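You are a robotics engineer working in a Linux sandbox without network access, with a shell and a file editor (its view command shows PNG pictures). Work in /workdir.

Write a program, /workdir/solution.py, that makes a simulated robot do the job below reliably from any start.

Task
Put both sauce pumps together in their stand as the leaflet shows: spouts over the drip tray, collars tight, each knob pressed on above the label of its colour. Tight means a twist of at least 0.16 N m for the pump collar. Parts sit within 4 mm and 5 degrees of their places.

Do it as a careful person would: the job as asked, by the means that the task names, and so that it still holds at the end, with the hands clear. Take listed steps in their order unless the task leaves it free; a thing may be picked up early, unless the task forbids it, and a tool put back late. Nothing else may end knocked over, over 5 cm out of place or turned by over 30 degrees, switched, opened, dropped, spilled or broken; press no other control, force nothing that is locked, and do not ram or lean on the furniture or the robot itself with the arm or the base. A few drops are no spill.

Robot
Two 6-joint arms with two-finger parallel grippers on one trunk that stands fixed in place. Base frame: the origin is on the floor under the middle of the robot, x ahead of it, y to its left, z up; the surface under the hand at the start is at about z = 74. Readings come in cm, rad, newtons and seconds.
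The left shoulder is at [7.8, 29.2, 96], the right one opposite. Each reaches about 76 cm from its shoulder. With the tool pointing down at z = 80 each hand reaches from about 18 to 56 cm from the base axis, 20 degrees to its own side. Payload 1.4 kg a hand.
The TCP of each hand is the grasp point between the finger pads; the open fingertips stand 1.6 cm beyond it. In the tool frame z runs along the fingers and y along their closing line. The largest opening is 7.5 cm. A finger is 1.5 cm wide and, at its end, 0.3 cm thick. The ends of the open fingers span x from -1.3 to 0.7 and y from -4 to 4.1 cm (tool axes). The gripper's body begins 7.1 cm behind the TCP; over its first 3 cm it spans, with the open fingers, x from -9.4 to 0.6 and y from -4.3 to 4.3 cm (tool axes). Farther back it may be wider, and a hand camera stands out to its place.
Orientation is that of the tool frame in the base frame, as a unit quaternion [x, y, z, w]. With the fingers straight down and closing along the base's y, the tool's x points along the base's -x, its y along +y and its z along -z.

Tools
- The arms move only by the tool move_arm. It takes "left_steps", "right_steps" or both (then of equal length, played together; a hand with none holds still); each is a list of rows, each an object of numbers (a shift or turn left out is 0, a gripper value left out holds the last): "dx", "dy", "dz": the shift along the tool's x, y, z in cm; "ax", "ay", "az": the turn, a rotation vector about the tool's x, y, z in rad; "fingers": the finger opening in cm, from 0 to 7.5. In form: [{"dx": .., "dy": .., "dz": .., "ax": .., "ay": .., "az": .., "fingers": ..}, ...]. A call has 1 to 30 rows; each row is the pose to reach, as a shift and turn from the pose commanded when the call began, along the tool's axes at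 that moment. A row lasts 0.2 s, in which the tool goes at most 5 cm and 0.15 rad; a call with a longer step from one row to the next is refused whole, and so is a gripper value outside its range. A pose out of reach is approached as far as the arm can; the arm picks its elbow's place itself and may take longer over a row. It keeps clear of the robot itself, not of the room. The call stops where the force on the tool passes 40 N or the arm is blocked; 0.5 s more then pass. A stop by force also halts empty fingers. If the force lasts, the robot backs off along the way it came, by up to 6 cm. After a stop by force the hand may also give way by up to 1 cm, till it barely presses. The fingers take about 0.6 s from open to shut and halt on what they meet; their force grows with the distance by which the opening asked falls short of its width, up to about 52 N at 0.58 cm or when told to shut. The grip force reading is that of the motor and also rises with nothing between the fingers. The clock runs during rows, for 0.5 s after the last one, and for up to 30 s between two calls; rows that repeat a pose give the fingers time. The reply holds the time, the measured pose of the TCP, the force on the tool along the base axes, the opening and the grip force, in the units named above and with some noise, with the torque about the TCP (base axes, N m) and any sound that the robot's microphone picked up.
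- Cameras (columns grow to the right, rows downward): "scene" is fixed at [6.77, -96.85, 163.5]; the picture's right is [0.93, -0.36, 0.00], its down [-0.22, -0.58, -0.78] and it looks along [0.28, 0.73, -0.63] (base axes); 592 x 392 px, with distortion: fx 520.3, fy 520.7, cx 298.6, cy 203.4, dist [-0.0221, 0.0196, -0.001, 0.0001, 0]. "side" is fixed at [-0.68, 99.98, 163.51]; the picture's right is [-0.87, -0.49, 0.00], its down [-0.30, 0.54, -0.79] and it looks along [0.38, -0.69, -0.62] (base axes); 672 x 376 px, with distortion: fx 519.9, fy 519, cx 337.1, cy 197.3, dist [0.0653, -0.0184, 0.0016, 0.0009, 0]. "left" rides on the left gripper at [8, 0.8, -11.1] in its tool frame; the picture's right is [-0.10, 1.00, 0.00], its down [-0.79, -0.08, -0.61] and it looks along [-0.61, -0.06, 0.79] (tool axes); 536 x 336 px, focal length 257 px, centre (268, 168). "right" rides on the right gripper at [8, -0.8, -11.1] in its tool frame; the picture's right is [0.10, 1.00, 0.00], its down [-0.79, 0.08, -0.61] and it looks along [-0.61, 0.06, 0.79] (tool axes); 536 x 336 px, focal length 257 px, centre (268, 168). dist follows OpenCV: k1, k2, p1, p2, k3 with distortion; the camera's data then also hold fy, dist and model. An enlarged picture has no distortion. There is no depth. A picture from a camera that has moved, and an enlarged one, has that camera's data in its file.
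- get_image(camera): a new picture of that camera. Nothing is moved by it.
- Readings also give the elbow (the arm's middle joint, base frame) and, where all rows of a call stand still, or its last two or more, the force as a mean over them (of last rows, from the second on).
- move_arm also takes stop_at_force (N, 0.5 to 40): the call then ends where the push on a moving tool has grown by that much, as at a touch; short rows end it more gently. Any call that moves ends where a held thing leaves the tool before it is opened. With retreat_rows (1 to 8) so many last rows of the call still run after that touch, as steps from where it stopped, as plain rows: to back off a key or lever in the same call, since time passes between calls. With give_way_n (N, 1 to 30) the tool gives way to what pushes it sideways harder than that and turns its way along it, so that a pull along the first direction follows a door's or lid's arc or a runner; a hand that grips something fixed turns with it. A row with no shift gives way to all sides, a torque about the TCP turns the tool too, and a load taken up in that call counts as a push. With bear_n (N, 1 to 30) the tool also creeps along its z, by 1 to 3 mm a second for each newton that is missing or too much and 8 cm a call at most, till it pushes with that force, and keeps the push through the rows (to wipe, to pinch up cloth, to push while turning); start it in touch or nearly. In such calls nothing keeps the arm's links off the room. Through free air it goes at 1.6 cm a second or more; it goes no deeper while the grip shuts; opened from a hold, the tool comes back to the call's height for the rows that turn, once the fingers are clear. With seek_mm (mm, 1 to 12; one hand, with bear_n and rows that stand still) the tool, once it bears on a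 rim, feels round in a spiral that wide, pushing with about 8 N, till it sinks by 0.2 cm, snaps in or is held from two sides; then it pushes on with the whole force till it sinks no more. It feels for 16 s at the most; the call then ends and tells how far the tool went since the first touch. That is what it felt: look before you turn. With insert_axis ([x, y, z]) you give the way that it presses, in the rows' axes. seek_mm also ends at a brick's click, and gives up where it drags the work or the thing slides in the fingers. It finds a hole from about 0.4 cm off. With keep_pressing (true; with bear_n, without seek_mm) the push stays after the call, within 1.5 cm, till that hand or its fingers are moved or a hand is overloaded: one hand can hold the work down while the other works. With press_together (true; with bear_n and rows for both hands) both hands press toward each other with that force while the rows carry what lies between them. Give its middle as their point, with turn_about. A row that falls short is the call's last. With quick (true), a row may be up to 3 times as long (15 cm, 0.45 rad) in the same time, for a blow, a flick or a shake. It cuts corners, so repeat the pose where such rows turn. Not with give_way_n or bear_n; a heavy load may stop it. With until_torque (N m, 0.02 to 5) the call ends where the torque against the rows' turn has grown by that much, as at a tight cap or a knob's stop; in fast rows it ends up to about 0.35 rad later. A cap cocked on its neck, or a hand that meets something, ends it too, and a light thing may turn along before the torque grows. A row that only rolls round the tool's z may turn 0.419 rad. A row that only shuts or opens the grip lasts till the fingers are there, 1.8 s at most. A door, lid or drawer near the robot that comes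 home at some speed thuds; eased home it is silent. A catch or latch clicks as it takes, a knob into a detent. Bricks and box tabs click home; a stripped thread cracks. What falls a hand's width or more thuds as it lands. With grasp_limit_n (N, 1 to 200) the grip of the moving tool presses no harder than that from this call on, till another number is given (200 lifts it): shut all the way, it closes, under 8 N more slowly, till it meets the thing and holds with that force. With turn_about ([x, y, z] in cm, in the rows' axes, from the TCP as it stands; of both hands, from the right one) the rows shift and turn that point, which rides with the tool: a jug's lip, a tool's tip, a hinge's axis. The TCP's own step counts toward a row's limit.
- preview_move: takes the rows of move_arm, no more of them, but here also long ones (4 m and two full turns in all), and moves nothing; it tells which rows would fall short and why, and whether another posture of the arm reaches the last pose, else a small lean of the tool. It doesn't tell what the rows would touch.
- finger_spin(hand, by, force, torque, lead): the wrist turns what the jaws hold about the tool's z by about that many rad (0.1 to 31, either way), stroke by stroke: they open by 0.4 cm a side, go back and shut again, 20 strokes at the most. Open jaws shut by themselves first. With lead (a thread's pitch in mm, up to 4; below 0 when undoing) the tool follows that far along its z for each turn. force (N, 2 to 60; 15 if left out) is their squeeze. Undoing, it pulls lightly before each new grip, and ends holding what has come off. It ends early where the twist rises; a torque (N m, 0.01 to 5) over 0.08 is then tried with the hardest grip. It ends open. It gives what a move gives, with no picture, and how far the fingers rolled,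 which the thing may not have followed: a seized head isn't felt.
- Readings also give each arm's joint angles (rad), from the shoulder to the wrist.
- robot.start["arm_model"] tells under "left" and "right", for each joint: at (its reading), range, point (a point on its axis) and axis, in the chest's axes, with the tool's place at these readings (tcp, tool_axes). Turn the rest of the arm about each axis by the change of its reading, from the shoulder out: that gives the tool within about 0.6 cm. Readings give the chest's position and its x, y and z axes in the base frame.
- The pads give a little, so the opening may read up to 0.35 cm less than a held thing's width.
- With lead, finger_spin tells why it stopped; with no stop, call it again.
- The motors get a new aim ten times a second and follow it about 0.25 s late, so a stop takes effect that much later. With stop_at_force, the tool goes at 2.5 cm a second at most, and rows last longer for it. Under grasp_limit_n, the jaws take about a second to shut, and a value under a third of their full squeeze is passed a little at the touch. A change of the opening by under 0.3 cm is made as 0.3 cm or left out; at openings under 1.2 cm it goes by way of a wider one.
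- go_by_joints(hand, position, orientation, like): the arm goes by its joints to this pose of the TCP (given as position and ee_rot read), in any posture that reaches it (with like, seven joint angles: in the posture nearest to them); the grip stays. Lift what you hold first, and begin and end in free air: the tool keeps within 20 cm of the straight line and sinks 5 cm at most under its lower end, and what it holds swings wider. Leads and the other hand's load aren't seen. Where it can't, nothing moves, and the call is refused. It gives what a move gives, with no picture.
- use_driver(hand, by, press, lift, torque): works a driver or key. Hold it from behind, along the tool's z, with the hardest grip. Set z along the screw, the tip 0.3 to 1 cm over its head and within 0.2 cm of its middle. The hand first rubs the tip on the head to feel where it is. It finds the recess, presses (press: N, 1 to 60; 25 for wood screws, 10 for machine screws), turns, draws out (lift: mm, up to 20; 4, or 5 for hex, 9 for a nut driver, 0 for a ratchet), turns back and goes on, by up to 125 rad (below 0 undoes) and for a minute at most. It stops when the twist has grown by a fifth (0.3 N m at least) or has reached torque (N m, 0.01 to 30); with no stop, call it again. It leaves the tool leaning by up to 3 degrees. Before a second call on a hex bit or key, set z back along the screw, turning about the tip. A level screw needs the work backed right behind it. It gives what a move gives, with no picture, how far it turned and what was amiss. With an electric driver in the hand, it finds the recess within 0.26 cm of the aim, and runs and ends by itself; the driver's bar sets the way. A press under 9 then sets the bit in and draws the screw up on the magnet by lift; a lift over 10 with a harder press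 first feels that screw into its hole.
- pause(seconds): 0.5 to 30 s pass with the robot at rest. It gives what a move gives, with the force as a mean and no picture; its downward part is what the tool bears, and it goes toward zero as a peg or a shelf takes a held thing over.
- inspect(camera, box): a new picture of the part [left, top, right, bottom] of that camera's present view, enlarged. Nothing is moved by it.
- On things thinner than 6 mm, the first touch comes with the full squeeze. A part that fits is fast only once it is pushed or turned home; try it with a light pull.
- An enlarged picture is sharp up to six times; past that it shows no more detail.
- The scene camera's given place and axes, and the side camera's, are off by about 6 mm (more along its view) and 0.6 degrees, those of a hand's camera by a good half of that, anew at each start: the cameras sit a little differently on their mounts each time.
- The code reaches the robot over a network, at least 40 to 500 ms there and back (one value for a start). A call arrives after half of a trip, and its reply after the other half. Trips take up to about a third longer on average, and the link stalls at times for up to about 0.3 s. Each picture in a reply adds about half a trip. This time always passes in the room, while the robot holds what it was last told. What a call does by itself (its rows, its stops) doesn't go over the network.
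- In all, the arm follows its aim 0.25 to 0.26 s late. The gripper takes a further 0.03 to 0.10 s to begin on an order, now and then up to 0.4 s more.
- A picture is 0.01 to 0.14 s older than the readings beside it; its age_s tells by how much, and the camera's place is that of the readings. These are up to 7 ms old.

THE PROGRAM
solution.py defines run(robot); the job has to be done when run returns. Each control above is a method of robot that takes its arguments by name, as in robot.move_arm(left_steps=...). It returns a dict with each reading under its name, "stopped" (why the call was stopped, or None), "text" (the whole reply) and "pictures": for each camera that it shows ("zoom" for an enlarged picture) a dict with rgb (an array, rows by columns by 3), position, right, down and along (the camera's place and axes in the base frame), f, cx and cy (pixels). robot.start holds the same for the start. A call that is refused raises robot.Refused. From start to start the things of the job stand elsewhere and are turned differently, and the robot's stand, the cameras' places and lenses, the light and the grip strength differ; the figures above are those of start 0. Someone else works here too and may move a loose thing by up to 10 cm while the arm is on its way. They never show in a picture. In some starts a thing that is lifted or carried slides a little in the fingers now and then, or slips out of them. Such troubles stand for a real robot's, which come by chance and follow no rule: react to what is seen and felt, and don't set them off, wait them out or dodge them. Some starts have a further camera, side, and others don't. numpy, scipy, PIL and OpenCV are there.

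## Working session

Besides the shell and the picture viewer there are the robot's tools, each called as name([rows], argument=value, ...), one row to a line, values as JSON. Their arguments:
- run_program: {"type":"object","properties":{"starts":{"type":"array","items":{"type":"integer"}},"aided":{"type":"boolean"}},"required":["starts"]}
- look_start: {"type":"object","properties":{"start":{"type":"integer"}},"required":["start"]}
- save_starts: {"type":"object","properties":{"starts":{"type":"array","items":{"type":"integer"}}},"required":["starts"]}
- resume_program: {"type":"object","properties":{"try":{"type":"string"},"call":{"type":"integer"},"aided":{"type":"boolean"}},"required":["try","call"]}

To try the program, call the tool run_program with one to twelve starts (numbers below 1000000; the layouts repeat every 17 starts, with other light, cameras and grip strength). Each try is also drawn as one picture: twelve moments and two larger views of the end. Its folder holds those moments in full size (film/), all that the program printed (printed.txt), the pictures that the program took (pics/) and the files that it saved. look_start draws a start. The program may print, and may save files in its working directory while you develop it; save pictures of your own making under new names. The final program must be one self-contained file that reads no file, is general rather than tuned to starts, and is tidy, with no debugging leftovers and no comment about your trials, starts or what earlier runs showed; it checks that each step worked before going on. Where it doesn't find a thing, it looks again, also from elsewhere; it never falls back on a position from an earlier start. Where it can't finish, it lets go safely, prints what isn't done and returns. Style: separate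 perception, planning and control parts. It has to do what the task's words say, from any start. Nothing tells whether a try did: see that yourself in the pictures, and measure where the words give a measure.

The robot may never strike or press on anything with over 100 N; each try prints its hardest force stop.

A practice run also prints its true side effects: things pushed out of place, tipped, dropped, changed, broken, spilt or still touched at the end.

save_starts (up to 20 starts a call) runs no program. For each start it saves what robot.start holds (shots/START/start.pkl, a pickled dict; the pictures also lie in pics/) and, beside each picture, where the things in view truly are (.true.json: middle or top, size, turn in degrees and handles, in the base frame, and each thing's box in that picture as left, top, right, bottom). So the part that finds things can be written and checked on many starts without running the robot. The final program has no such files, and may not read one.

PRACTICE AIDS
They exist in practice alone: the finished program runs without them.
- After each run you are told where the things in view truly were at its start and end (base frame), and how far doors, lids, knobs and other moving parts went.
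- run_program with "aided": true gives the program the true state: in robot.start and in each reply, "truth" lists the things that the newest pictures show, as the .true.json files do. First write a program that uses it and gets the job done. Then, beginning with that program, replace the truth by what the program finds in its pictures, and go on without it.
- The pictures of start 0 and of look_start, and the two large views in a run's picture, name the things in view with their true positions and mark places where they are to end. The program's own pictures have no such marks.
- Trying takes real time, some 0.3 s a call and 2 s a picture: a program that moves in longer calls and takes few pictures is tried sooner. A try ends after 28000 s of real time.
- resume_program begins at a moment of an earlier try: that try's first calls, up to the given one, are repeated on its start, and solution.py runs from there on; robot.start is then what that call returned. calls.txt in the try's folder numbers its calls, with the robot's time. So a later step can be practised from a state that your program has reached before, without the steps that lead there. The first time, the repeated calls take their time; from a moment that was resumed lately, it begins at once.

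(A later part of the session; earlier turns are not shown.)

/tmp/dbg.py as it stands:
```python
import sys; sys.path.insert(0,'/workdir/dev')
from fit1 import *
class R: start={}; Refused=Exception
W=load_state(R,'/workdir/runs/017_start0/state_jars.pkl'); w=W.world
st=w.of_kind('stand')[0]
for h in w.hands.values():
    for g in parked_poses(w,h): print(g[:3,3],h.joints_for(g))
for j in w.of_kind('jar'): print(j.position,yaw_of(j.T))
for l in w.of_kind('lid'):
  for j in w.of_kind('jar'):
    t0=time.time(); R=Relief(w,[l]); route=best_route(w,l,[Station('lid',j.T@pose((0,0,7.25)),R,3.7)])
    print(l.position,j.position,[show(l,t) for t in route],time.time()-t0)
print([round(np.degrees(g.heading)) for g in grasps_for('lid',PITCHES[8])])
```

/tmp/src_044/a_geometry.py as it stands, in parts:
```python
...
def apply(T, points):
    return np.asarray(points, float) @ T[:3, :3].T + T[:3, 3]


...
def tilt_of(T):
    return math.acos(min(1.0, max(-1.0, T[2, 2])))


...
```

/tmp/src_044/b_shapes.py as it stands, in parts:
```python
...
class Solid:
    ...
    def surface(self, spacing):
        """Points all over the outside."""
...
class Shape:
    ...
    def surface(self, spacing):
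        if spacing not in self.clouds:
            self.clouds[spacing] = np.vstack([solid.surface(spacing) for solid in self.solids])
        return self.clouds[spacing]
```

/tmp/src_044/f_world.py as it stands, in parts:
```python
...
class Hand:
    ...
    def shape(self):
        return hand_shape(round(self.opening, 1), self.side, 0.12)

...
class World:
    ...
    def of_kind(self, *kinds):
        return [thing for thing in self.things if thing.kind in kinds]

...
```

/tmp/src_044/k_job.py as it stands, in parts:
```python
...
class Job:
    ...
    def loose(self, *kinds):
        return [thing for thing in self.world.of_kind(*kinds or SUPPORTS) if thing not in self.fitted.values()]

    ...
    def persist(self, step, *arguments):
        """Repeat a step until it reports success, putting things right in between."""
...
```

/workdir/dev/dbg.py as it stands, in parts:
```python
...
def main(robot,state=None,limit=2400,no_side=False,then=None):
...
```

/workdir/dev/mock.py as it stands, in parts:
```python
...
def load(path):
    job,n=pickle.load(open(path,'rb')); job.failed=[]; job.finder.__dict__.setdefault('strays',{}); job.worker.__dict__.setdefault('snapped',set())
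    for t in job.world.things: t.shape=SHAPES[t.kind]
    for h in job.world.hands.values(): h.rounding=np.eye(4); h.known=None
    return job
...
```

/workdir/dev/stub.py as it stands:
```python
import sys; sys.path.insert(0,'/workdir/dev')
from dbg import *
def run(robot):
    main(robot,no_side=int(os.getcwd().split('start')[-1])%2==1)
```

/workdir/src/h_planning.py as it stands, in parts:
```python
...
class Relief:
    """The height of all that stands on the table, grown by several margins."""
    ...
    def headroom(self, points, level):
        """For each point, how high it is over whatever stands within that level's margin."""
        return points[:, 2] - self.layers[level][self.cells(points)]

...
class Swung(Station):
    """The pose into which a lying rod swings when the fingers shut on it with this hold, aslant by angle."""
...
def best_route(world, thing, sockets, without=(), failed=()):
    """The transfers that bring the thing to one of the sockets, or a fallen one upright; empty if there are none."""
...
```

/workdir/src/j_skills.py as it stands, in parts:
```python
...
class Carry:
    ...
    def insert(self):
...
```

```bash
cd /workdir && cat > /tmp/r3.py <<'EOF'
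import sys; sys.path[:0]=['/workdir/dev']
from mock import *
p=glob.glob(f'/workdir/runs/042_start109/state_*failed.pkl')[0]; job=load(p); w=job.world
t=[t for t in job.loose() if tilt_of(t.T)>.8][0]
for name,wo in (('plungers',w.of_kind('plunger')),('all loose',[x for x in job.loose() if x is not t]),('jars',w.of_kind('jar','lid')),('stand',w.of_kind('jar','lid','stand'))):
    r=best_route(w,t,[],wo)
    print(name,[(round(tr.cost,1),tr.hand.name,tr.pick.hold.level,tr.pick.hold.opening,np.degrees(tilt_of(tr.swing)).round()) for tr in r],flush=True)
rel=Relief(w,[t]); pts=t.shape.surface(.6)
for h in ROD_HOLDS['barrel'][::2]:
    print(h.level,[round(rel.headroom(apply(Swung(t,rel,h,a).T,pts),0).min(),1) for a in np.radians([-50,-39,-27,-15,-3,0,3,15])])
EOF
time timeout 400 python3 /tmp/r3.py
```

```text
plungers []
all loose []
jars [(np.float64(10.1), 'left', 9.4, 5.2, np.float64(0.0)), (np.float64(2.4), 'right', 9.4, 5.2, np.float64(0.0))]
stand [(np.float64(6.1), 'left', 9.4, 5.2, np.float64(0.0)), (np.float64(2.5), 'right', 9.4, 5.2, np.float64(0.0))]
1.6 [np.float64(-8.7), np.float64(-8.0), np.float64(-7.5), np.float64(-4.7), np.float64(73.9), np.float64(73.9), np.float64(73.9), np.float64(-4.4)]
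4.5 [np.float64(73.9), np.float64(73.9), np.float64(73.9), np.float64(73.9), np.float64(73.9), np.float64(73.9), np.float64(-4.4), np.float64(-8.4)]
7.2 [np.float64(73.9), np.float64(73.9), np.float64(73.9), np.float64(73.9), np.float64(73.9), np.float64(73.9), np.float64(-4.9), np.float64(-8.8)]
real	0m12.588s
user	0m12.294s
sys	0m0.132s
```

```bash
cd /workdir && cat > solution.py <<'EOF'
import sys; sys.path.insert(0,'/workdir/dev')
from dbg import *
import glob
def then(job):
    for side in (1,-1):
        if ('barrel',side) not in job.fitted: job.persist(job.fit,'barrel',side); return
def run(robot):
    s=os.getcwd().split('start')[-1]
    main(robot,state=glob.glob(f'/workdir/runs/042_start{s}/state_*failed.pkl')[0],then=then,limit=700)
EOF
grep -c "" runs/042_start117/calls.txt; grep -c "" runs/042_start113/calls.txt
```

```text
482
632
```

resume_program(try="042_start117", call=482, aided=true)

```text
start 117: the program ran to its end; ended at 900 s after 78 calls; force stops 0; side effects: none; picture: runs/045_start117/film.png
truly, at the start (base frame, cm): sauce jar middle [37.1, 22.9, 78.0], turned 90.0 degrees; pump lid middle [67.4, 34.5, 76.8], turned -168.0 degrees; pump barrel middle [57.6, 29.8, 79.0], turned -15.0 degrees; pump plunger middle [45.5, 36.2, 81.1], turned -90.0 degrees; sauce jar middle [65.5, -10.5, 78.0], turned -64.0 degrees; pump lid middle [68.3, -27.9, 76.8], turned 44.0 degrees; pump barrel middle [54.9, 22.7, 79.0], turned -7.0 degrees; pump plunger middle [45.5, 25.2, 81.1], turned -90.0 degrees; drip tray middle [40.3, -1.5, 74.9], turned -121.0 degrees; pump collar middle [47.3, -17.5, 75.4], turned 50.0 degrees; red pump knob middle [37.8, -25.1, 75.5], turned -157.0 degrees; pump collar middle [50.0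, -28.9, 75.4], turned 101.0 degrees; yellow pump knob middle [38.2, -34.1, 75.5], turned 18.0 degrees; herb dip pot middle [54.5, 52.5, 75.1], turned -80.0 degrees; pizza box right lid wing middle [40.9, 74.7, 74.1], turned to 0.0 degrees (shut 90.0, open 0.0); pizza box lid flap middle [51.5, 63.9, 74.1], turned to 0.0 degrees (shut 90.0, open 0.0)
truly, at the end (base frame, cm): sauce jar middle [61.5, 11.9, 78.4], turned 91.0 degrees; pump lid middle [59.5, 11.8, 84.5], turned -90.0 degrees; pump barrel middle [62.7, 11.9, 80.6], turned -23.0 degrees; pump plunger middle [45.5, 36.2, 81.1], turned -90.0 degrees; sauce jar middle [61.5, 1.4, 78.4], turned -90.0 degrees; pump lid middle [59.6, 1.4, 84.5], turned -91.0 degrees; pump barrel middle [67.5, -14.0, 75.5], turned -1.0 degrees; pump plunger middle [45.5, 25.2, 81.1], turned -90.0 degrees; drip tray middle [52.7, 6.4, 75.3], turned -90.0 degrees; pump collar middle [47.3, -17.5, 75.4], turned 50.0 degrees; red pump knob middle [37.8, -25.1, 75.5], turned -157.0 degrees; pump collar middle [50.0, -28.9, 75.4], turned 101.0 degrees; yellow pump knob middle [38.2, -34.1, 75.5], turned 18.0 degrees; sauce pump leaflet middle [86.6, 5.9, 87.3], turned -86.0 degrees; chilli dip pot middle [65.5, 52.5, 75.1], turned -105.0 degrees; herb dip pot middle [54.5, 52.5, 75.1], turned -80.0 degrees
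truly, parts that move: pizza box right lid wing turns from 90 (shut) to 0 (open) degrees: 0 at the start, 0 to 0 on the way, 0 at the end; pizza box lid flap turns from 90 (shut) to 0 (open) degrees: 0 at the start, 0 to 0 on the way, 0 at the end
494 TROUBLE the arm was stopped on its way 
DONE 560 312 13
```

resume_program(try="042_start113", call=632, aided=true)

```text
start 113: the program ran to its end; ended at 1202 s after 106 calls; force stops 0; side effects: none; picture: runs/046_start113/film.png
truly, at the start (base frame, cm): sauce jar middle [63.9, 9.0, 78.0], turned 80.0 degrees; pump lid middle [59.0, 20.7, 76.8], turned -90.0 degrees; pump barrel middle [51.9, 8.1, 79.0], turned -91.0 degrees; pump plunger middle [45.5, 21.2, 81.1], turned -90.0 degrees; sauce jar middle [63.4, -27.3, 78.0], turned 47.0 degrees; pump lid middle [57.0, -45.5, 76.8], turned 53.0 degrees; pump barrel middle [37.7, 21.8, 79.0], turned 63.0 degrees; pump plunger middle [45.5, 10.2, 81.1], turned -90.0 degrees; drip tray middle [36.7, -13.4, 74.9], turned 94.0 degrees; pump collar middle [33.1, -30.7, 75.4], turned 116.0 degrees; red pump knob middle [47.8, -30.3, 75.5], turned -119.0 degrees; pump collar middle [43.4, -40.7, 75.4], turned 128.0 degrees; yellow pump knob middle [45.6, -11.3, 75.5], turned 71.0 degrees; pizza box right lid wing middle [40.9, 59.7, 74.1], turned to 0.0 degrees (shut 90.0, open 0.0); pizza box lid flap middle [51.5, 48.9, 74.1], turned to 0.0 degrees (shut 90.0, open 0.0); pizza box right back ear middle [40.0, 71.6, 74.1], turned to 0.0 degrees (shut 90.0, open 0.0)
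truly, at the end (base frame, cm): sauce jar middle [61.3, -3.2, 78.4], turned 90.0 degrees; pump lid middle [59.6, -3.1, 84.5], turned -90.0 degrees; pump barrel middle [62.7, -13.6, 80.6], turned 47.0 degrees; pump plunger middle [45.5, 21.2, 81.1], turned -90.0 degrees; sauce jar middle [61.4, -13.7, 78.4], turned 90.0 degrees; pump lid middle [59.6, -13.7, 84.5], turned -90.0 degrees; pump barrel middle [62.7, -3.1, 80.6], turned -18.0 degrees; pump plunger middle [45.5, 10.2, 81.1], turned -90.0 degrees; drip tray middle [52.5, -8.4, 75.3], turned 90.0 degrees; pump collar middle [33.1, -30.7, 75.4], turned 116.0 degrees; red pump knob middle [47.8, -30.3, 75.5], turned -119.0 degrees; pump collar middle [43.4, -40.7, 75.4], turned 128.0 degrees; yellow pump knob middle [45.1, -20.7, 75.5], turned 55.0 degrees; sauce pump leaflet middle [86.3, -2.0, 87.3], turned -93.0 degrees; herb dip pot middle [54.5, 37.5, 75.1], turned -80.0 degrees; pizza box lid flap middle [51.5, 48.9, 74.1], turned to 0.0 degrees (shut 90.0, open 0.0)
truly, parts that move: pizza box right lid wing turns from 90 (shut) to 0 (open) degrees: 0 at the start, 0 to 0 on the way, 0 at the end; pizza box lid flap turns from 90 (shut) to 0 (open) degrees: 0 at the start, 0 to 0 on the way, 0 at the end; pizza box right back ear turns from 90 (shut) to 0 (open) degrees: 0 at the start, 0 to 0 on the way, 0 at the end
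DONE 738 401 14
```

```bash
cd /workdir && grep -E "MOVE|closed|in hand|released|TROUBLE|STOP|SHORT" runs/046_start113/log.txt | cut -c1-170; echo; grep -E "MOVE|closed|in hand|released|TROUBLE|STOP|SHORT" runs/045_start117/log.txt | cut -c1-170
cat > solution.py <<'EOF'
import sys; sys.path.insert(0,'/workdir/dev')
from dbg import *
import glob
def then(job):
    for side in (1,-1):
        if ('barrel',side) not in job.fitted: job.persist(job.fit,'barrel',side)
def run(robot):
    s=os.getcwd().split('start')[-1]
    main(robot,state=glob.glob(f'/workdir/runs/042_start{s}/state_*failed.pkl')[0],then=then,limit=700)
EOF
```

```text
[632] MOVE barrel [ 70. -25.  75.] 88 tilt 88 cost 10.9 right p 135 h 78 45 to [35. -5. 75.] 45 t309
[648]    closed 2.48 [1.3, 1.4, 1.0, 1.2, 1.1]
[654]    in hand [-0.61 -0.    0.42] [ 1.42 -3.    2.68]
[664]    released [0.02 0.3  0.33] [-0.9   0.59 10.95]
[664] MOVE barrel [35. -5. 75.] 57 tilt 88 cost 3.0 left p -69 h -133 -130 to [36. 16. 74.] 0 t336
[681]    closed 3.32 [2.1, 1.2, 1.7, 1.4, 1.2]
[687]    in hand [0.22 0.01 0.17] [ 1.23 -0.12  1.47]
[697]    released [ 0.38 -0.57  0.01] [ 0.07 -0.09 60.3 ]
[697] MOVE barrel [36. 16. 74.] 60 tilt 0 cost 3.6 right p 58 h 60 10 to [63. -3. 76.] 0 t360
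[710]    closed 3.23 [0.2]
[716]    in hand [-0.05  0.02  0.03] [1.03 0.18 0.49]
[721]    in hand [-0.06  0.02  0.05] [0.97 0.27 0.37]
[738]    released [ 0.   -0.02 -0.05] [0.25 0.06 9.28]

[482] MOVE barrel [57. 30. 74.] 0 tilt 0 cost 2.9 left p 50 h 0 -19 to [63. 12. 76.] 1 t251
[493]    closed 3.29 [0.5]
[494] STOP stopped in row 6 (left hand): the held thing left the tool; the commanded pose is now the measured one
[494] TROUBLE the arm was stopped on its way 
[519] MOVE barrel [57. 30. 74.] 0 tilt 0 cost 4.3 left p 54 h 0 -9 to [63. 12. 76.] 1 t276
[532]    closed 3.28 [1.0, 1.9, 0.3]
[538]    in hand [-0.12 -0.01 -0.02] [-0.18 -0.28  0.26]
[543]    in hand [-0.12 -0.01  0.01] [-0.15 -0.25  0.22]
[560]    released [ 0.02 -0.04 -0.04] [ -0.26   0.19 -10.39]
```

resume_program(try="042_start117", call=482, aided=true)

```text
start 117: the program ran to its end; ended at 1072 s after 148 calls; force stops 0; side effects: none; picture: runs/047_start117/film.png
truly, at the start (base frame, cm): sauce jar middle [37.1, 22.9, 78.0], turned 90.0 degrees; pump lid middle [67.4, 34.5, 76.8], turned -168.0 degrees; pump barrel middle [57.6, 29.8, 79.0], turned -15.0 degrees; pump plunger middle [45.5, 36.2, 81.1], turned -90.0 degrees; sauce jar middle [65.5, -10.5, 78.0], turned -64.0 degrees; pump lid middle [68.3, -27.9, 76.8], turned 44.0 degrees; pump barrel middle [54.9, 22.7, 79.0], turned -7.0 degrees; pump plunger middle [45.5, 25.2, 81.1], turned -90.0 degrees; drip tray middle [40.3, -1.5, 74.9], turned -121.0 degrees; pump collar middle [47.3, -17.5, 75.4], turned 50.0 degrees; red pump knob middle [37.8, -25.1, 75.5], turned -157.0 degrees; pump collar middle [50.0, -28.9, 75.4], turned 101.0 degrees; yellow pump knob middle [38.2, -34.1, 75.5], turned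 18.0 degrees; herb dip pot middle [54.5, 52.5, 75.1], turned -80.0 degrees; pizza box right lid wing middle [40.9, 74.7, 74.1], turned to 0.0 degrees (shut 90.0, open 0.0); pizza box lid flap middle [51.5, 63.9, 74.1], turned to 0.0 degrees (shut 90.0, open 0.0)
truly, at the end (base frame, cm): sauce jar middle [61.5, 11.9, 78.4], turned 91.0 degrees; pump lid middle [59.7, 11.9, 84.5], turned -90.0 degrees; pump barrel middle [62.7, 12.0, 80.6], turned -34.0 degrees; pump plunger middle [45.5, 36.2, 81.1], turned -90.0 degrees; sauce jar middle [61.6, 1.4, 78.4], turned -90.0 degrees; pump lid middle [59.7, 1.3, 84.5], turned -91.0 degrees; pump barrel middle [62.7, 1.3, 80.6], turned -178.0 degrees; pump plunger middle [45.5, 25.2, 81.1], turned -90.0 degrees; drip tray middle [52.7, 6.4, 75.3], turned -90.0 degrees; pump collar middle [47.3, -17.5, 75.4], turned 50.0 degrees; red pump knob middle [37.8, -25.1, 75.5], turned -157.0 degrees; pump collar middle [50.0, -28.9, 75.4], turned 101.0 degrees; yellow pump knob middle [38.2, -34.1, 75.5], turned 18.0 degrees; sauce pump leaflet middle [86.6, 5.9, 87.3], turned -86.0 degrees
truly, parts that move: pizza box right lid wing turns from 90 (shut) to 0 (open) degrees: 0 at the start, 0 to 0 on the way, 0 at the end; pizza box lid flap turns from 90 (shut) to 0 (open) degrees: 0 at the start, 0 to 0 on the way, 0 at the end
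DONE 630 137 23
```

```bash
cd /workdir && cp dev/stub.py solution.py; rm -rf runs/02[0-9]_start*/pics runs/03[0-9]_start*/pics runs/04[0-2]_start*/pics; du -sh runs
```

```text
7.6G	runs
```

run_program(starts=[134,135,136,137,138,139,140,141,142,143,144,145], aided=true)

```text
start 134: the program ran to its end; ended at 2116 s after 1157 calls; force stops 0; side effects: none; picture: runs/048_start134/film.png
truly, at the start (base frame, cm): sauce jar middle [37.1, 22.9, 78.0], turned 90.0 degrees; pump lid middle [67.4, 34.5, 76.8], turned -168.0 degrees; pump barrel middle [57.6, 29.8, 79.0], turned -15.0 degrees; pump plunger middle [45.5, 36.2, 81.1], turned -90.0 degrees; sauce jar middle [65.5, -10.5, 78.0], turned -64.0 degrees; pump lid middle [68.3, -27.9, 76.8], turned 44.0 degrees; pump barrel middle [54.9, 22.7, 79.0], turned -7.0 degrees; pump plunger middle [45.5, 25.2, 81.1], turned -90.0 degrees; drip tray middle [40.3, -1.5, 74.9], turned -121.0 degrees; pump collar middle [47.3, -17.5, 75.4], turned 50.0 degrees; red pump knob middle [37.8, -25.1, 75.5], turned -157.0 degrees; pump collar middle [50.0, -28.9, 75.4], turned 101.0 degrees; yellow pump knob middle [38.2, -34.1, 75.5], turned 18.0 degrees
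truly, at the end (base frame, cm): sauce jar middle [61.4, 11.9, 78.4], turned 89.0 degrees; pump lid middle [59.5, 11.8, 84.5], turned -90.0 degrees; pump barrel middle [62.6, 11.9, 80.6], turned -36.0 degrees; pump plunger middle [62.5, 11.9, 82.9], turned -129.0 degrees; sauce jar middle [61.5, 1.2, 78.4], turned -91.0 degrees; pump lid middle [59.6, 1.4, 84.5], turned -90.0 degrees; pump barrel middle [62.7, 1.4, 80.6], turned -8.0 degrees; pump plunger middle [62.7, 1.4, 82.9], turned -98.0 degrees; drip tray middle [52.6, 6.5, 75.3], turned -90.0 degrees; pump collar middle [62.6, 11.8, 84.8], turned 80.0 degrees; red pump knob middle [62.5, 11.9, 89.9], turned -120.0 degrees; pump collar middle [62.7, 1.3, 84.8], turned 121.0 degrees; yellow pump knob middle [62.7, 1.4, 89.9], turned -4.0 degrees; herb dip pot middle [54.5, 52.5, 75.1], turned -80.0 degrees
truly, parts that move: pizza box lid flap turns from 90 (shut) to 0 (open) degrees: 0 at the start, 0 to 0 on the way, 0 at the end
188 TROUBLE the arm was stopped on its way 
295 TROUBLE the arm was stopped on its way 
DONE 1157 1159 99

start 135: the program ran to its end; ended at 1855 s after 826 calls; force stops 0; side effects: none; picture: runs/048_start135/film.png
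truly, at the start (base frame, cm): sauce jar middle [52.1, 19.0, 78.0], turned 62.0 degrees; pump lid middle [60.7, 34.3, 76.8], turned -110.0 degrees; pump barrel middle [31.5, 34.0, 79.0], turned -109.0 degrees; pump plunger middle [40.5, 31.2, 81.1], turned -90.0 degrees; sauce jar middle [62.8, -13.8, 78.0], turned -85.0 degrees; pump lid middle [67.7, -29.5, 76.8], turned 31.0 degrees; pump barrel middle [30.6, 19.2, 79.0], turned 113.0 degrees; pump plunger middle [40.5, 20.2, 81.1], turned -90.0 degrees; drip tray middle [36.0, 5.5, 74.9], turned -68.0 degrees; pump collar middle [33.7, -18.2, 75.4], turned -45.0 degrees; red pump knob middle [52.6, -23.8, 75.5], turned -118.0 degrees; pump collar middle [42.4, -32.4, 75.4], turned -44.0 degrees; yellow pump knob middle [33.6, -31.6, 75.5], turned 16.0 degrees; herb dip pot middle [49.5, 47.5, 75.1], turned -80.0 degrees
truly, at the end (base frame, cm): sauce jar middle [56.5, 6.8, 78.4], turned 88.0 degrees; pump lid middle [54.6, 6.9, 84.5], turned -90.0 degrees; pump barrel middle [57.7, 6.9, 80.6], turned 162.0 degrees; pump plunger middle [57.7, 6.9, 82.9], turned -109.0 degrees; sauce jar middle [56.4, -3.8, 78.4], turned -92.0 degrees; pump lid middle [54.5, -3.8, 84.5], turned -90.0 degrees; pump barrel middle [57.6, -3.7, 80.6], turned 69.0 degrees; pump plunger middle [57.7, -3.7, 82.9], turned -118.0 degrees; drip tray middle [47.6, 1.6, 75.3], turned -90.0 degrees; pump collar middle [57.7, 6.9, 84.8], turned -5.0 degrees; red pump knob middle [57.7, 6.9, 89.9], turned -87.0 degrees; pump collar middle [57.6, -3.8, 84.8], turned -24.0 degrees; yellow pump knob middle [57.7, -3.7, 89.9], turned 96.0 degrees; herb dip pot middle [49.5, 47.5, 75.1], turned -80.0 degrees; pizza box lid flap middle [46.5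, 58.9, 74.1], turned to 0.0 degrees (shut 90.0, open 0.0); chilli dip pot middle [60.5, 47.5, 75.1], turned -105.0 degrees
truly, parts that move: pizza box lid flap turns from 90 (shut) to 0 (open) degrees: 0 at the start, 0 to 0 on the way, 0 at the end
DONE 826 971 74

start 136: the program ran to its end; ended at 1635 s after 947 calls; force stops 0; side effects: none; picture: runs/048_start136/film.png
truly, at the start (base frame, cm): sauce jar middle [51.1, 17.2, 78.0], turned -96.0 degrees; pump lid middle [58.8, 34.0, 76.8], turned -5.0 degrees; pump barrel middle [38.3, 44.0, 79.0], turned -165.0 degrees; pump plunger middle [40.5, 31.2, 81.1], turned -90.0 degrees; sauce jar middle [50.1, -18.0, 78.0], turned -85.0 degrees; pump lid middle [69.8, -31.9, 76.8], turned 120.0 degrees; pump barrel middle [33.7, 26.4, 79.0], turned -94.0 degrees; pump plunger middle [40.5, 20.2, 81.1], turned -90.0 degrees; drip tray middle [35.2, 4.0, 74.9], turned -96.0 degrees; pump collar middle [39.3, -21.9, 75.4], turned 99.0 degrees; red pump knob middle [40.6, -28.7, 75.5], turned -77.0 degrees; pump collar middle [34.8, -14.4, 75.4], turned 107.0 degrees; yellow pump knob middle [32.8, -31.2, 75.5], turned -146.0 degrees; herb dip pot middle [49.5, 47.5, 75.1], turned -80.0 degrees; pizza box lid flap middle [46.5, 58.9, 74.1], turned to 0.0 degrees (shut 90.0, open 0.0); pizza box right lid wing middle [35.9, 69.7, 74.1], turned to 0.0 degrees (shut 90.0, open 0.0)
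truly, at the end (base frame, cm): sauce jar middle [56.4, 6.8, 78.4], turned -92.0 degrees; pump lid middle [54.5, 6.8, 84.5], turned -90.0 degrees; pump barrel middle [57.6, 6.8, 80.6], turned 147.0 degrees; pump plunger middle [57.5, 6.7, 82.9], turned -113.0 degrees; sauce jar middle [56.5, -3.8, 78.4], turned -92.0 degrees; pump lid middle [54.6, -3.8, 84.5], turned -90.0 degrees; pump barrel middle [57.7, -3.7, 80.6], turned -168.0 degrees; pump plunger middle [57.7, -3.7, 82.9], turned -106.0 degrees; drip tray middle [47.5, 1.4, 75.3], turned -90.0 degrees; pump collar middle [57.7, -3.7, 84.8], turned 155.0 degrees; red pump knob middle [57.5, 6.7, 89.9], turned 5.0 degrees; pump collar middle [57.6, 6.8, 84.8], turned 146.0 degrees; yellow pump knob middle [57.7, -3.7, 89.9], turned -56.0 degrees; herb dip pot middle [49.5, 47.5, 75.1], turned -80.0 degrees; pizza box lid flap middle [46.5, 58.9, 74.1], turned to 0.0 degrees (shut 90.0, open 0.0); chilli dip pot middle [60.5, 47.5, 75.1], turned -105.0 degrees
truly, parts that move: pizza box lid flap turns from 90 (shut) to 0 (open) degrees: 0 at the start, 0 to 0 on the way, 0 at the end; pizza box right lid wing turns from 90 (shut) to 0 (open) degrees: 0 at the start, 0 to 0 on the way, 0 at the end
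248 TROUBLE the arm was stopped on its way 
DONE 947 957 78

start 137: the program ran to its end; ended at 1922 s after 827 calls; force stops 0; side effects: none; picture: runs/048_start137/film.png
truly, at the start (base frame, cm): sauce jar middle [56.3, 25.2, 78.0], turned -85.0 degrees; pump lid middle [62.9, 39.1, 76.8], turned -109.0 degrees; pump barrel middle [47.3, 39.7, 79.0], turned 33.0 degrees; pump plunger middle [40.5, 36.2, 81.1], turned -90.0 degrees; sauce jar middle [60.5, -11.0, 78.0], turned 83.0 degrees; pump lid middle [56.7, -29.0, 76.8], turned 41.0 degrees; pump barrel middle [46.7, 2.1, 79.4], turned -30.0 degrees; pump plunger middle [40.5, 25.2, 81.1], turned -90.0 degrees; drip tray middle [37.7, 2.4, 74.9], turned -89.0 degrees; pump collar middle [30.5, 13.0, 75.4], turned 169.0 degrees; red pump knob middle [48.8, -16.0, 75.5], turned 156.0 degrees; pump collar middle [35.7, -21.5, 75.4], turned -90.0 degrees; yellow pump knob middle [42.3, -11.4, 75.5], turned -21.0 degrees
truly, at the end (base frame, cm): sauce jar middle [56.4, 12.0, 78.4], turned -90.0 degrees; pump lid middle [54.5, 11.8, 84.5], turned -90.0 degrees; pump barrel middle [57.5, 11.9, 80.6], turned 66.0 degrees; pump plunger middle [57.6, 11.9, 82.9], turned -120.0 degrees; sauce jar middle [56.5, 1.2, 78.4], turned 88.0 degrees; pump lid middle [54.5, 1.2, 84.5], turned -90.0 degrees; pump barrel middle [57.6, 1.2, 80.6], turned -54.0 degrees; pump plunger middle [57.6, 1.1, 82.9], turned -107.0 degrees; drip tray middle [47.5, 6.6, 75.3], turned -90.0 degrees; pump collar middle [57.6, 11.9, 84.8], turned -130.0 degrees; red pump knob middle [57.6, 11.9, 89.9], turned -173.0 degrees; pump collar middle [57.6, 1.2, 84.8], turned -131.0 degrees; yellow pump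 knob middle [57.6, 1.1, 89.9], turned -1.0 degrees; herb dip pot middle [49.5, 52.5, 75.1], turned -80.0 degrees; pizza box lid flap middle [46.5, 63.9, 74.1], turned to 0.0 degrees (shut 90.0, open 0.0); chilli dip pot middle [60.5, 52.5, 75.1], turned -105.0 degrees
truly, parts that move: pizza box lid flap turns from 90 (shut) to 0 (open) degrees: 0 at the start, 0 to 0 on the way, 0 at the end
DONE 827 962 65

start 138: the program ran to its end; ended at 1880 s after 1048 calls; force stops 0; side effects: none; picture: runs/048_start138/film.png
truly, at the start (base frame, cm): sauce jar middle [47.0, 26.0, 78.0], turned -82.0 degrees; pump lid middle [49.3, 38.3, 76.8], turned -86.0 degrees; pump barrel middle [27.8, 24.7, 79.0], turned 152.0 degrees; pump plunger middle [35.5, 36.2, 81.1], turned -90.0 degrees; sauce jar middle [54.6, -14.5, 78.0], turned 92.0 degrees; pump lid middle [54.4, -26.3, 76.8], turned -86.0 degrees; pump barrel middle [59.2, 14.9, 79.0], turned -55.0 degrees; pump plunger middle [35.5, 25.2, 81.1], turned -90.0 degrees; drip tray middle [29.2, 7.3, 74.9], turned 91.0 degrees; pump collar middle [41.9, -8.5, 75.4], turned 173.0 degrees; red pump knob middle [31.5, -22.2, 75.5], turned 101.0 degrees; pump collar middle [26.9, -12.8, 75.4], turned 34.0 degrees; yellow pump knob middle [39.7, -24.1, 75.5], turned -123.0 degrees
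truly, at the end (base frame, cm): sauce jar middle [51.4, 11.8, 78.4], turned -92.0 degrees; pump lid middle [49.6, 11.7, 84.5], turned -90.0 degrees; pump barrel middle [52.6, 11.7, 80.6], turned 106.0 degrees; pump plunger middle [52.6, 11.7, 82.9], turned -119.0 degrees; sauce jar middle [51.4, 1.3, 78.4], turned 89.0 degrees; pump lid middle [49.6, 1.2, 84.5], turned -90.0 degrees; pump barrel middle [52.6, 1.3, 80.6], turned -73.0 degrees; pump plunger middle [52.7, 1.3, 82.9], turned -139.0 degrees; drip tray middle [42.5, 6.6, 75.3], turned 90.0 degrees; pump collar middle [52.6, 11.7, 84.8], turned 174.0 degrees; red pump knob middle [52.6, 11.7, 89.9], turned 142.0 degrees; pump collar middle [52.6, 1.2, 84.8], turned 74.0 degrees; yellow pump knob middle [52.7, 1.3, 89.9], turned -102.0 degrees; herb dip pot middle [44.5, 52.5, 75.1], turned -80.0 degrees; pizza box lid flap middle [41.5, 63.9, 74.1], turned to 0.0 degrees (shut 90.0, open 0.0); chilli dip pot middle [55.5, 52.5, 75.1], turned -105.0 degrees
truly, parts that move: pizza box lid flap turns from 90 (shut) to 0 (open) degrees: 0 at the start, 0 to 0 on the way, 0 at the end
262 TROUBLE the lid is not where it was 
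679 TROUBLE the arm was stopped on its way 
DONE 1048 1057 71

start 139: the program ran to its end; ended at 2004 s after 866 calls; force stops 0; side effects: none; picture: runs/048_start139/film.png
truly, at the start (base frame, cm): sauce jar middle [52.1, 19.7, 78.0], turned 19.0 degrees; pump lid middle [63.0, 34.9, 76.8], turned -79.0 degrees; pump barrel middle [26.5, 27.2, 79.0], turned 37.0 degrees; pump plunger middle [35.5, 31.2, 81.1], turned -90.0 degrees; sauce jar middle [57.4, -17.5, 78.0], turned -67.0 degrees; pump lid middle [51.8, -32.5, 76.8], turned -110.0 degrees; pump barrel middle [53.2, -0.9, 79.4], turned 124.0 degrees; pump plunger middle [35.5, 20.2, 81.1], turned -90.0 degrees; drip tray middle [35.6, -13.3, 74.9], turned 103.0 degrees; pump collar middle [44.9, -19.6, 75.4], turned -168.0 degrees; red pump knob middle [38.8, -28.4, 75.5], turned 175.0 degrees; pump collar middle [25.1, -16.3, 75.4], turned 123.0 degrees; yellow pump knob middle [29.0, -34.7, 75.5], turned -84.0 degrees
truly, at the end (base frame, cm): sauce jar middle [51.4, 6.8, 78.4], turned -92.0 degrees; pump lid middle [49.5, 6.7, 84.5], turned -90.0 degrees; pump barrel middle [52.6, 6.6, 80.6], turned 83.0 degrees; pump plunger middle [52.7, 6.7, 82.9], turned -120.0 degrees; sauce jar middle [51.6, -3.7, 78.4], turned -91.0 degrees; pump lid middle [49.6, -3.7, 84.5], turned -90.0 degrees; pump barrel middle [52.7, -3.7, 80.6], turned 127.0 degrees; pump plunger middle [52.8, -3.7, 82.9], turned -138.0 degrees; drip tray middle [42.4, 1.5, 75.3], turned 90.0 degrees; pump collar middle [52.7, -3.7, 84.8], turned -159.0 degrees; red pump knob middle [52.7, 6.7, 89.9], turned -105.0 degrees; pump collar middle [52.6, 6.7, 84.8], turned 164.0 degrees; yellow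 pump knob middle [52.8, -3.7, 89.9], turned -116.0 degrees; herb dip pot middle [44.5, 47.5, 75.1], turned -80.0 degrees; pizza box lid flap middle [41.5, 58.9, 74.1], turned to 0.0 degrees (shut 90.0, open 0.0); chilli dip pot middle [55.5, 47.5, 75.1], turned -105.0 degrees
truly, parts that move: pizza box lid flap turns from 90 (shut) to 0 (open) degrees: 0 at the start, 0 to 0 on the way, 0 at the end
248 TROUBLE the arm was stopped on its way 
DONE 866 1030 52

start 140: the program ran to its end; ended at 1948 s after 1023 calls; force stops 0; side effects: none; picture: runs/048_start140/film.png
truly, at the start (base frame, cm): sauce jar middle [65.5, 18.2, 78.0], turned -6.0 degrees; pump lid middle [63.8, 33.2, 76.8], turned -81.0 degrees; pump barrel middle [44.8, 51.2, 79.0], turned -70.0 degrees; pump plunger middle [45.5, 31.2, 81.1], turned -90.0 degrees; sauce jar middle [61.1, -15.4, 78.0], turned 97.0 degrees; pump lid middle [75.8, -24.8, 76.8], turned -17.0 degrees; pump barrel middle [37.4, 21.6, 79.0], turned -131.0 degrees; pump plunger middle [45.5, 20.2, 81.1], turned -90.0 degrees; drip tray middle [43.0, 0.5, 74.9], turned 96.0 degrees; pump collar middle [36.9, -18.2, 75.4], turned 72.0 degrees; red pump knob middle [55.7, -25.5, 75.5], turned -54.0 degrees; pump collar middle [47.8, -25.3, 75.4], turned -8.0 degrees; yellow pump knob middle [36.1, -25.5, 75.5], turned 85.0 degrees; pizza box right lid wing middle [40.9, 69.7, 74.1], turned to 0.0 degrees (shut 90.0, open 0.0); herb dip pot middle [54.5, 47.5, 75.1], turned -80.0 degrees; pizza box lid flap middle [51.5, 58.9, 74.1], turned to 0.0 degrees (shut 90.0, open 0.0)
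truly, at the end (base frame, cm): sauce jar middle [61.3, 6.9, 78.4], turned -91.0 degrees; pump lid middle [59.6, 6.9, 84.5], turned -90.0 degrees; pump barrel middle [62.7, 6.9, 80.6], turned -106.0 degrees; pump plunger middle [62.6, 6.9, 82.9], turned -104.0 degrees; sauce jar middle [61.5, -3.8, 78.4], turned 88.0 degrees; pump lid middle [59.6, -3.8, 84.5], turned -90.0 degrees; pump barrel middle [62.7, -3.8, 80.6], turned -179.0 degrees; pump plunger middle [62.7, -3.8, 82.9], turned -119.0 degrees; drip tray middle [52.7, 1.5, 75.3], turned 90.0 degrees; pump collar middle [62.7, 6.9, 84.8], turned 113.0 degrees; red pump knob middle [62.6, 6.9, 89.9], turned -4.0 degrees; pump collar middle [62.7, -3.8, 84.8], turned -6.0 degrees; yellow pump knob middle [62.7, -3.8, 89.9], turned 48.0 degrees; herb dip pot middle [54.5, 47.5, 75.1], turned -80.0 degrees; pizza box lid flap middle [51.5, 58.9, 74.1], turned to 0.0 degrees (shut 90.0, open 0.0); pizza box right lid wing middle [40.9, 69.7, 74.1], turned to 0.0 degrees (shut 90.0, open 0.0)
truly, parts that move: pizza box right lid wing turns from 90 (shut) to 0 (open) degrees: 0 at the start, 0 to 0 on the way, 0 at the end; pizza box lid flap turns from 90 (shut) to 0 (open) degrees: 0 at the start, 0 to 0 on the way, 0 at the end
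DONE 1023 1095 87

start 141: the program ran to its end; ended at 2052 s after 832 calls; force stops 0; side effects: none; picture: runs/048_start141/film.png
truly, at the start (base frame, cm): sauce jar middle [62.3, 16.5, 78.0], turned 85.0 degrees; pump lid middle [54.0, 33.1, 76.8], turned -32.0 degrees; pump barrel middle [32.1, 27.3, 79.0], turned 165.0 degrees; pump plunger middle [40.5, 31.2, 81.1], turned -90.0 degrees; sauce jar middle [54.1, -19.2, 78.0], turned -94.0 degrees; pump lid middle [62.1, -32.3, 76.8], turned -91.0 degrees; pump barrel middle [34.0, 33.0, 79.0], turned 175.0 degrees; pump plunger middle [40.5, 20.2, 81.1], turned -90.0 degrees; drip tray middle [40.7, -11.5, 74.9], turned -75.0 degrees; pump collar middle [44.5, -30.6, 75.4], turned 33.0 degrees; red pump knob middle [31.9, -31.1, 75.5], turned -86.0 degrees; pump collar middle [31.3, -16.5, 75.4], turned -6.0 degrees; yellow pump knob middle [33.1, 7.6, 75.5], turned 88.0 degrees; herb dip pot middle [49.5, 47.5, 75.1], turned -80.0 degrees; chilli dip pot middle [60.5, 47.5, 75.1], turned -105.0 degrees; pizza box lid flap middle [46.5, 58.9, 74.1], turned to 0.0 degrees (shut 90.0, open 0.0)
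truly, at the end (base frame, cm): sauce jar middle [56.5, 6.9, 78.4], turned 88.0 degrees; pump lid middle [54.6, 6.8, 84.5], turned -90.0 degrees; pump barrel middle [57.7, -3.8, 80.6], turned 104.0 degrees; pump plunger middle [57.7, 6.9, 82.9], turned -123.0 degrees; sauce jar middle [56.4, -4.0, 78.4], turned -90.0 degrees; pump lid middle [54.6, -3.9, 84.5], turned -90.0 degrees; pump barrel middle [57.7, 6.8, 80.6], turned -161.0 degrees; pump plunger middle [57.8, -3.8, 82.9], turned -119.0 degrees; drip tray middle [47.5, 1.5, 75.3], turned -90.0 degrees; pump collar middle [57.7, -3.9, 84.8], turned 33.0 degrees; red pump knob middle [57.7, 6.9, 89.9], turned -107.0 degrees; pump collar middle [57.7, 6.8, 84.8], turned 24.0 degrees; yellow pump knob middle [57.7, -3.8, 89.9], turned 58.0 degrees; herb dip pot middle [49.5, 47.5, 75.1], turned -80.0 degrees; pizza box lid flap middle [46.5, 58.9, 74.1], turned to 0.0 degrees (shut 90.0, open 0.0); chilli dip pot middle [60.5, 47.5, 75.1], turned -105.0 degrees
truly, parts that move: pizza box lid flap turns from 90 (shut) to 0 (open) degrees: 0 at the start, 0 to 0 on the way, 0 at the end; pizza box right lid wing turns from 90 (shut) to 0 (open) degrees: 0 at the start, 0 to 0 on the way, 0 at the end
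233 TROUBLE the arm was stopped on its way 
DONE 832 1017 64

start 142: the program ran to its end; ended at 1798 s after 985 calls; force stops 0; side effects: none; picture: runs/048_start142/film.png
truly, at the start (base frame, cm): sauce jar middle [63.0, 6.9, 78.0], turned -59.0 degrees; pump lid middle [59.4, 22.0, 76.8], turned 89.0 degrees; pump barrel middle [46.9, -7.7, 79.0], turned 0.0 degrees; pump plunger middle [45.5, 16.2, 81.1], turned -90.0 degrees; sauce jar middle [62.1, -32.7, 78.0], turned -12.0 degrees; pump lid middle [79.6, -46.9, 76.8], turned 44.0 degrees; pump barrel middle [45.5, 31.2, 79.0], turned -56.0 degrees; pump plunger middle [45.5, 5.2, 81.1], turned -90.0 degrees; drip tray middle [38.8, -12.1, 74.9], turned -102.0 degrees; pump collar middle [49.0, -44.7, 75.4], turned -27.0 degrees; red pump knob middle [47.4, -34.3, 75.5], turned 99.0 degrees; pump collar middle [37.2, -36.2, 75.4], turned 68.0 degrees; yellow pump knob middle [48.1, -26.8, 75.5], turned 162.0 degrees; pizza box right lid wing middle [40.9, 54.7, 74.1], turned to 0.0 degrees (shut 90.0, open 0.0); pizza box lid flap middle [51.5, 43.9, 74.1], turned to 0.0 degrees (shut 90.0, open 0.0); pizza box right back ear middle [40.0, 66.6, 74.1], turned to 0.0 degrees (shut 90.0, open 0.0)
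truly, at the end (base frame, cm): sauce jar middle [61.4, -8.2, 78.4], turned -92.0 degrees; pump lid middle [59.5, -8.2, 84.5], turned -90.0 degrees; pump barrel middle [62.5, -18.8, 80.6], turned -16.0 degrees; pump plunger middle [62.5, -8.2, 82.9], turned -119.0 degrees; sauce jar middle [61.4, -18.8, 78.4], turned 88.0 degrees; pump lid middle [59.5, -18.8, 84.5], turned -90.0 degrees; pump barrel middle [62.6, -8.2, 80.6], turned -120.0 degrees; pump plunger middle [62.6, -18.8, 82.9], turned -120.0 degrees; drip tray middle [52.6, -13.6, 75.3], turned -90.0 degrees; pump collar middle [62.5, -18.8, 84.8], turned 0.0 degrees; red pump knob middle [62.5, -8.2, 89.9], turned 126.0 degrees; pump collar middle [62.6, -8.2, 84.8], turned 147.0 degrees; yellow pump knob middle [62.6, -18.8, 89.9], turned 139.0 degrees; pizza box right lid wing middle [40.9, 54.7, 74.1], turned to 0.0 degrees (shut 90.0, open 0.0); herb dip pot middle [54.5, 32.5, 75.1], turned -80.0 degrees; pizza box lid flap middle [51.5, 43.9, 74.1], turned to 0.0 degrees (shut 90.0, open 0.0)
truly, parts that move: pizza box right lid wing turns from 90 (shut) to 0 (open) degrees: 0 at the start, 0 to 0 on the way, 0 at the end; pizza box lid flap turns from 90 (shut) to 0 (open) degrees: 0 at the start, 0 to 0 on the way, 0 at the end; pizza box right back ear turns from 90 (shut) to 0 (open) degrees: 0 at the start, 0 to 0 on the way, 0 at the end
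DONE 985 1056 101

start 143: the program ran to its end; ended at 2191 s after 1016 calls; force stops 0; side effects: none; picture: runs/048_start143/film.png
truly, at the start (base frame, cm): sauce jar middle [61.5, 20.7, 78.0], turned 69.0 degrees; pump lid middle [70.9, 36.5, 76.8], turned 87.0 degrees; pump barrel middle [52.1, 37.3, 79.0], turned -26.0 degrees; pump plunger middle [45.5, 31.2, 81.1], turned -90.0 degrees; sauce jar middle [59.6, -17.1, 78.0], turned 164.0 degrees; pump lid middle [59.8, -32.4, 76.8], turned -105.0 degrees; pump barrel middle [52.7, 30.7, 79.0], turned 172.0 degrees; pump plunger middle [45.5, 20.2, 81.1], turned -90.0 degrees; drip tray middle [39.7, 3.5, 74.9], turned -82.0 degrees; pump collar middle [49.0, -19.9, 75.4], turned -129.0 degrees; red pump knob middle [38.6, -36.3, 75.5], turned -161.0 degrees; pump collar middle [37.9, -17.8, 75.4], turned 7.0 degrees; yellow pump knob middle [45.4, -28.6, 75.5], turned -73.0 degrees; pizza box right lid wing middle [40.9, 69.7, 74.1], turned to 0.0 degrees (shut 90.0, open 0.0); pizza box lid flap middle [51.5, 58.9, 74.1], turned to 0.0 degrees (shut 90.0, open 0.0); herb dip pot middle [54.5, 47.5, 75.1], turned -80.0 degrees
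truly, at the end (base frame, cm): sauce jar middle [61.4, 6.8, 78.4], turned 88.0 degrees; pump lid middle [59.5, 6.8, 84.5], turned -90.0 degrees; pump barrel middle [62.6, 6.8, 80.6], turned -17.0 degrees; pump plunger middle [62.6, 6.9, 82.9], turned -107.0 degrees; sauce jar middle [61.5, -3.8, 78.4], turned 88.0 degrees; pump lid middle [59.6, -3.8, 84.5], turned -90.0 degrees; pump barrel middle [62.7, -3.8, 80.6], turned -120.0 degrees; pump plunger middle [62.8, -3.8, 82.9], turned -118.0 degrees; drip tray middle [52.7, 1.4, 75.3], turned -90.0 degrees; pump collar middle [62.7, -3.8, 84.8], turned -118.0 degrees; red pump knob middle [62.6, 6.9, 89.9], turned -91.0 degrees; pump collar middle [62.6, 6.8, 84.8], turned 47.0 degrees; yellow pump knob middle [62.8, -3.8, 89.9], turned -43.0 degrees; herb dip pot middle [54.5, 47.5, 75.1], turned -80.0 degrees; pizza box lid flap middle [51.5, 58.9, 74.1], turned to 0.0 degrees (shut 90.0, open 0.0)
truly, parts that move: pizza box right lid wing turns from 90 (shut) to 0 (open) degrees: 0 at the start, 0 to 0 on the way, 0 at the end; pizza box lid flap turns from 90 (shut) to 0 (open) degrees: 0 at the start, 0 to 0 on the way, 0 at the end
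287 TROUBLE the arm was stopped on its way 
360 TROUBLE the arm was stopped on its way 
DONE 1016 1142 84

start 144: the program ran to its end; ended at 1860 s after 893 calls; force stops 0; side effects: none; picture: runs/048_start144/film.png
truly, at the start (base frame, cm): sauce jar middle [55.2, 19.0, 78.0], turned 162.0 degrees; pump lid middle [55.9, 33.8, 76.8], turned -85.0 degrees; pump barrel middle [40.6, 48.2, 79.0], turned 7.0 degrees; pump plunger middle [40.5, 31.2, 81.1], turned -90.0 degrees; sauce jar middle [60.1, -16.7, 78.0], turned 40.0 degrees; pump lid middle [55.3, -31.3, 76.8], turned -87.0 degrees; pump barrel middle [31.1, 21.8, 79.0], turned 127.0 degrees; pump plunger middle [40.5, 20.2, 81.1], turned -90.0 degrees; drip tray middle [35.0, -12.3, 74.9], turned -91.0 degrees; pump collar middle [47.1, -14.0, 75.4], turned 54.0 degrees; red pump knob middle [40.5, -35.2, 75.5], turned 90.0 degrees; pump collar middle [33.4, -36.2, 75.4], turned 9.0 degrees; yellow pump knob middle [43.1, -21.9, 75.5], turned 91.0 degrees; herb dip pot middle [49.5, 47.5, 75.1], turned -80.0 degrees; chilli dip pot middle [60.5, 47.5, 75.1], turned -105.0 degrees
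truly, at the end (base frame, cm): sauce jar middle [56.4, 6.8, 78.4], turned 88.0 degrees; pump lid middle [54.6, 6.8, 84.5], turned -90.0 degrees; pump barrel middle [57.6, 6.8, 80.6], turned -46.0 degrees; pump plunger middle [57.7, 6.9, 82.9], turned -108.0 degrees; sauce jar middle [56.5, -3.8, 78.4], turned 88.0 degrees; pump lid middle [54.5, -3.8, 84.5], turned -90.0 degrees; pump barrel middle [57.7, -3.8, 80.6], turned 84.0 degrees; pump plunger middle [57.7, -3.7, 82.9], turned -104.0 degrees; drip tray middle [47.6, 1.5, 75.3], turned -90.0 degrees; pump collar middle [57.6, 6.8, 84.8], turned 75.0 degrees; red pump knob middle [57.7, 6.9, 89.9], turned 170.0 degrees; pump collar middle [57.6, -3.8, 84.8], turned -10.0 degrees; yellow pump knob middle [57.7, -3.7, 89.9], turned 111.0 degrees; herb dip pot middle [49.5, 47.5, 75.1], turned -80.0 degrees; pizza box lid flap middle [46.5, 58.9, 74.1], turned to 0.0 degrees (shut 90.0, open 0.0); chilli dip pot middle [60.5, 47.5, 75.1], turned -105.0 degrees
truly, parts that move: pizza box lid flap turns from 90 (shut) to 0 (open) degrees: 0 at the start, 0 to 0 on the way, 0 at the end; pizza box right lid wing turns from 90 (shut) to 0 (open) degrees: 0 at the start, 0 to 0 on the way, 0 at the end
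DONE 893 971 62

start 145: the program ran to its end; ended at 1594 s after 848 calls; force stops 0; side effects: none; picture: runs/048_start145/film.png
truly, at the start (base frame, cm): sauce jar middle [51.8, 19.5, 78.0], turned 86.0 degrees; pump lid middle [54.4, 35.3, 76.8], turned -72.0 degrees; pump barrel middle [32.0, 47.0, 79.0], turned 94.0 degrees; pump plunger middle [40.5, 31.2, 81.1], turned -90.0 degrees; sauce jar middle [58.4, -16.5, 78.0], turned -93.0 degrees; pump lid middle [62.8, -29.8, 76.8], turned -90.0 degrees; pump barrel middle [75.3, 34.2, 79.0], turned 15.0 degrees; pump plunger middle [40.5, 20.2, 81.1], turned -90.0 degrees; drip tray middle [35.8, 3.4, 74.9], turned 86.0 degrees; pump collar middle [44.6, -17.0, 75.4], turned 81.0 degrees; red pump knob middle [39.9, -24.0, 75.5], turned -111.0 degrees; pump collar middle [47.2, -29.1, 75.4], turned -55.0 degrees; yellow pump knob middle [33.8, -11.6, 75.5], turned 170.0 degrees; herb dip pot middle [49.5, 47.5, 75.1], turned -80.0 degrees; chilli dip pot middle [60.5, 47.5, 75.1], turned -105.0 degrees
truly, at the end (base frame, cm): sauce jar middle [56.4, 6.7, 78.4], turned 89.0 degrees; pump lid middle [54.6, 6.7, 84.5], turned -90.0 degrees; pump barrel middle [57.6, 6.8, 80.6], turned 7.0 degrees; pump plunger middle [57.7, 6.8, 82.9], turned -110.0 degrees; sauce jar middle [56.4, -3.8, 78.4], turned -92.0 degrees; pump lid middle [54.5, -3.8, 84.5], turned -90.0 degrees; pump barrel middle [57.6, -3.8, 80.6], turned 6.0 degrees; pump plunger middle [57.6, -3.8, 82.9], turned -111.0 degrees; drip tray middle [47.6, 1.5, 75.3], turned 90.0 degrees; pump collar middle [57.6, 6.7, 84.8], turned 111.0 degrees; red pump knob middle [57.7, 6.8, 89.9], turned -121.0 degrees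; pump collar middle [57.5, -3.8, 84.8], turned -16.0 degrees; yellow pump knob middle [57.6, -3.8, 89.9], turned 120.0 degrees; herb dip pot middle [49.5, 47.5, 75.1], turned -80.0 degrees; pizza box lid flap middle [46.5, 58.9, 74.1], turned to 0.0 degrees (shut 90.0, open 0.0); chilli dip pot middle [60.5, 47.5, 75.1], turned -105.0 degrees
truly, parts that move: pizza box lid flap turns from 90 (shut) to 0 (open) degrees: 0 at the start, 0 to 0 on the way, 0 at the end; pizza box right lid wing turns from 90 (shut) to 0 (open) degrees: 0 at the start, 0 to 0 on the way, 0 at the end
DONE 848 876 51
```

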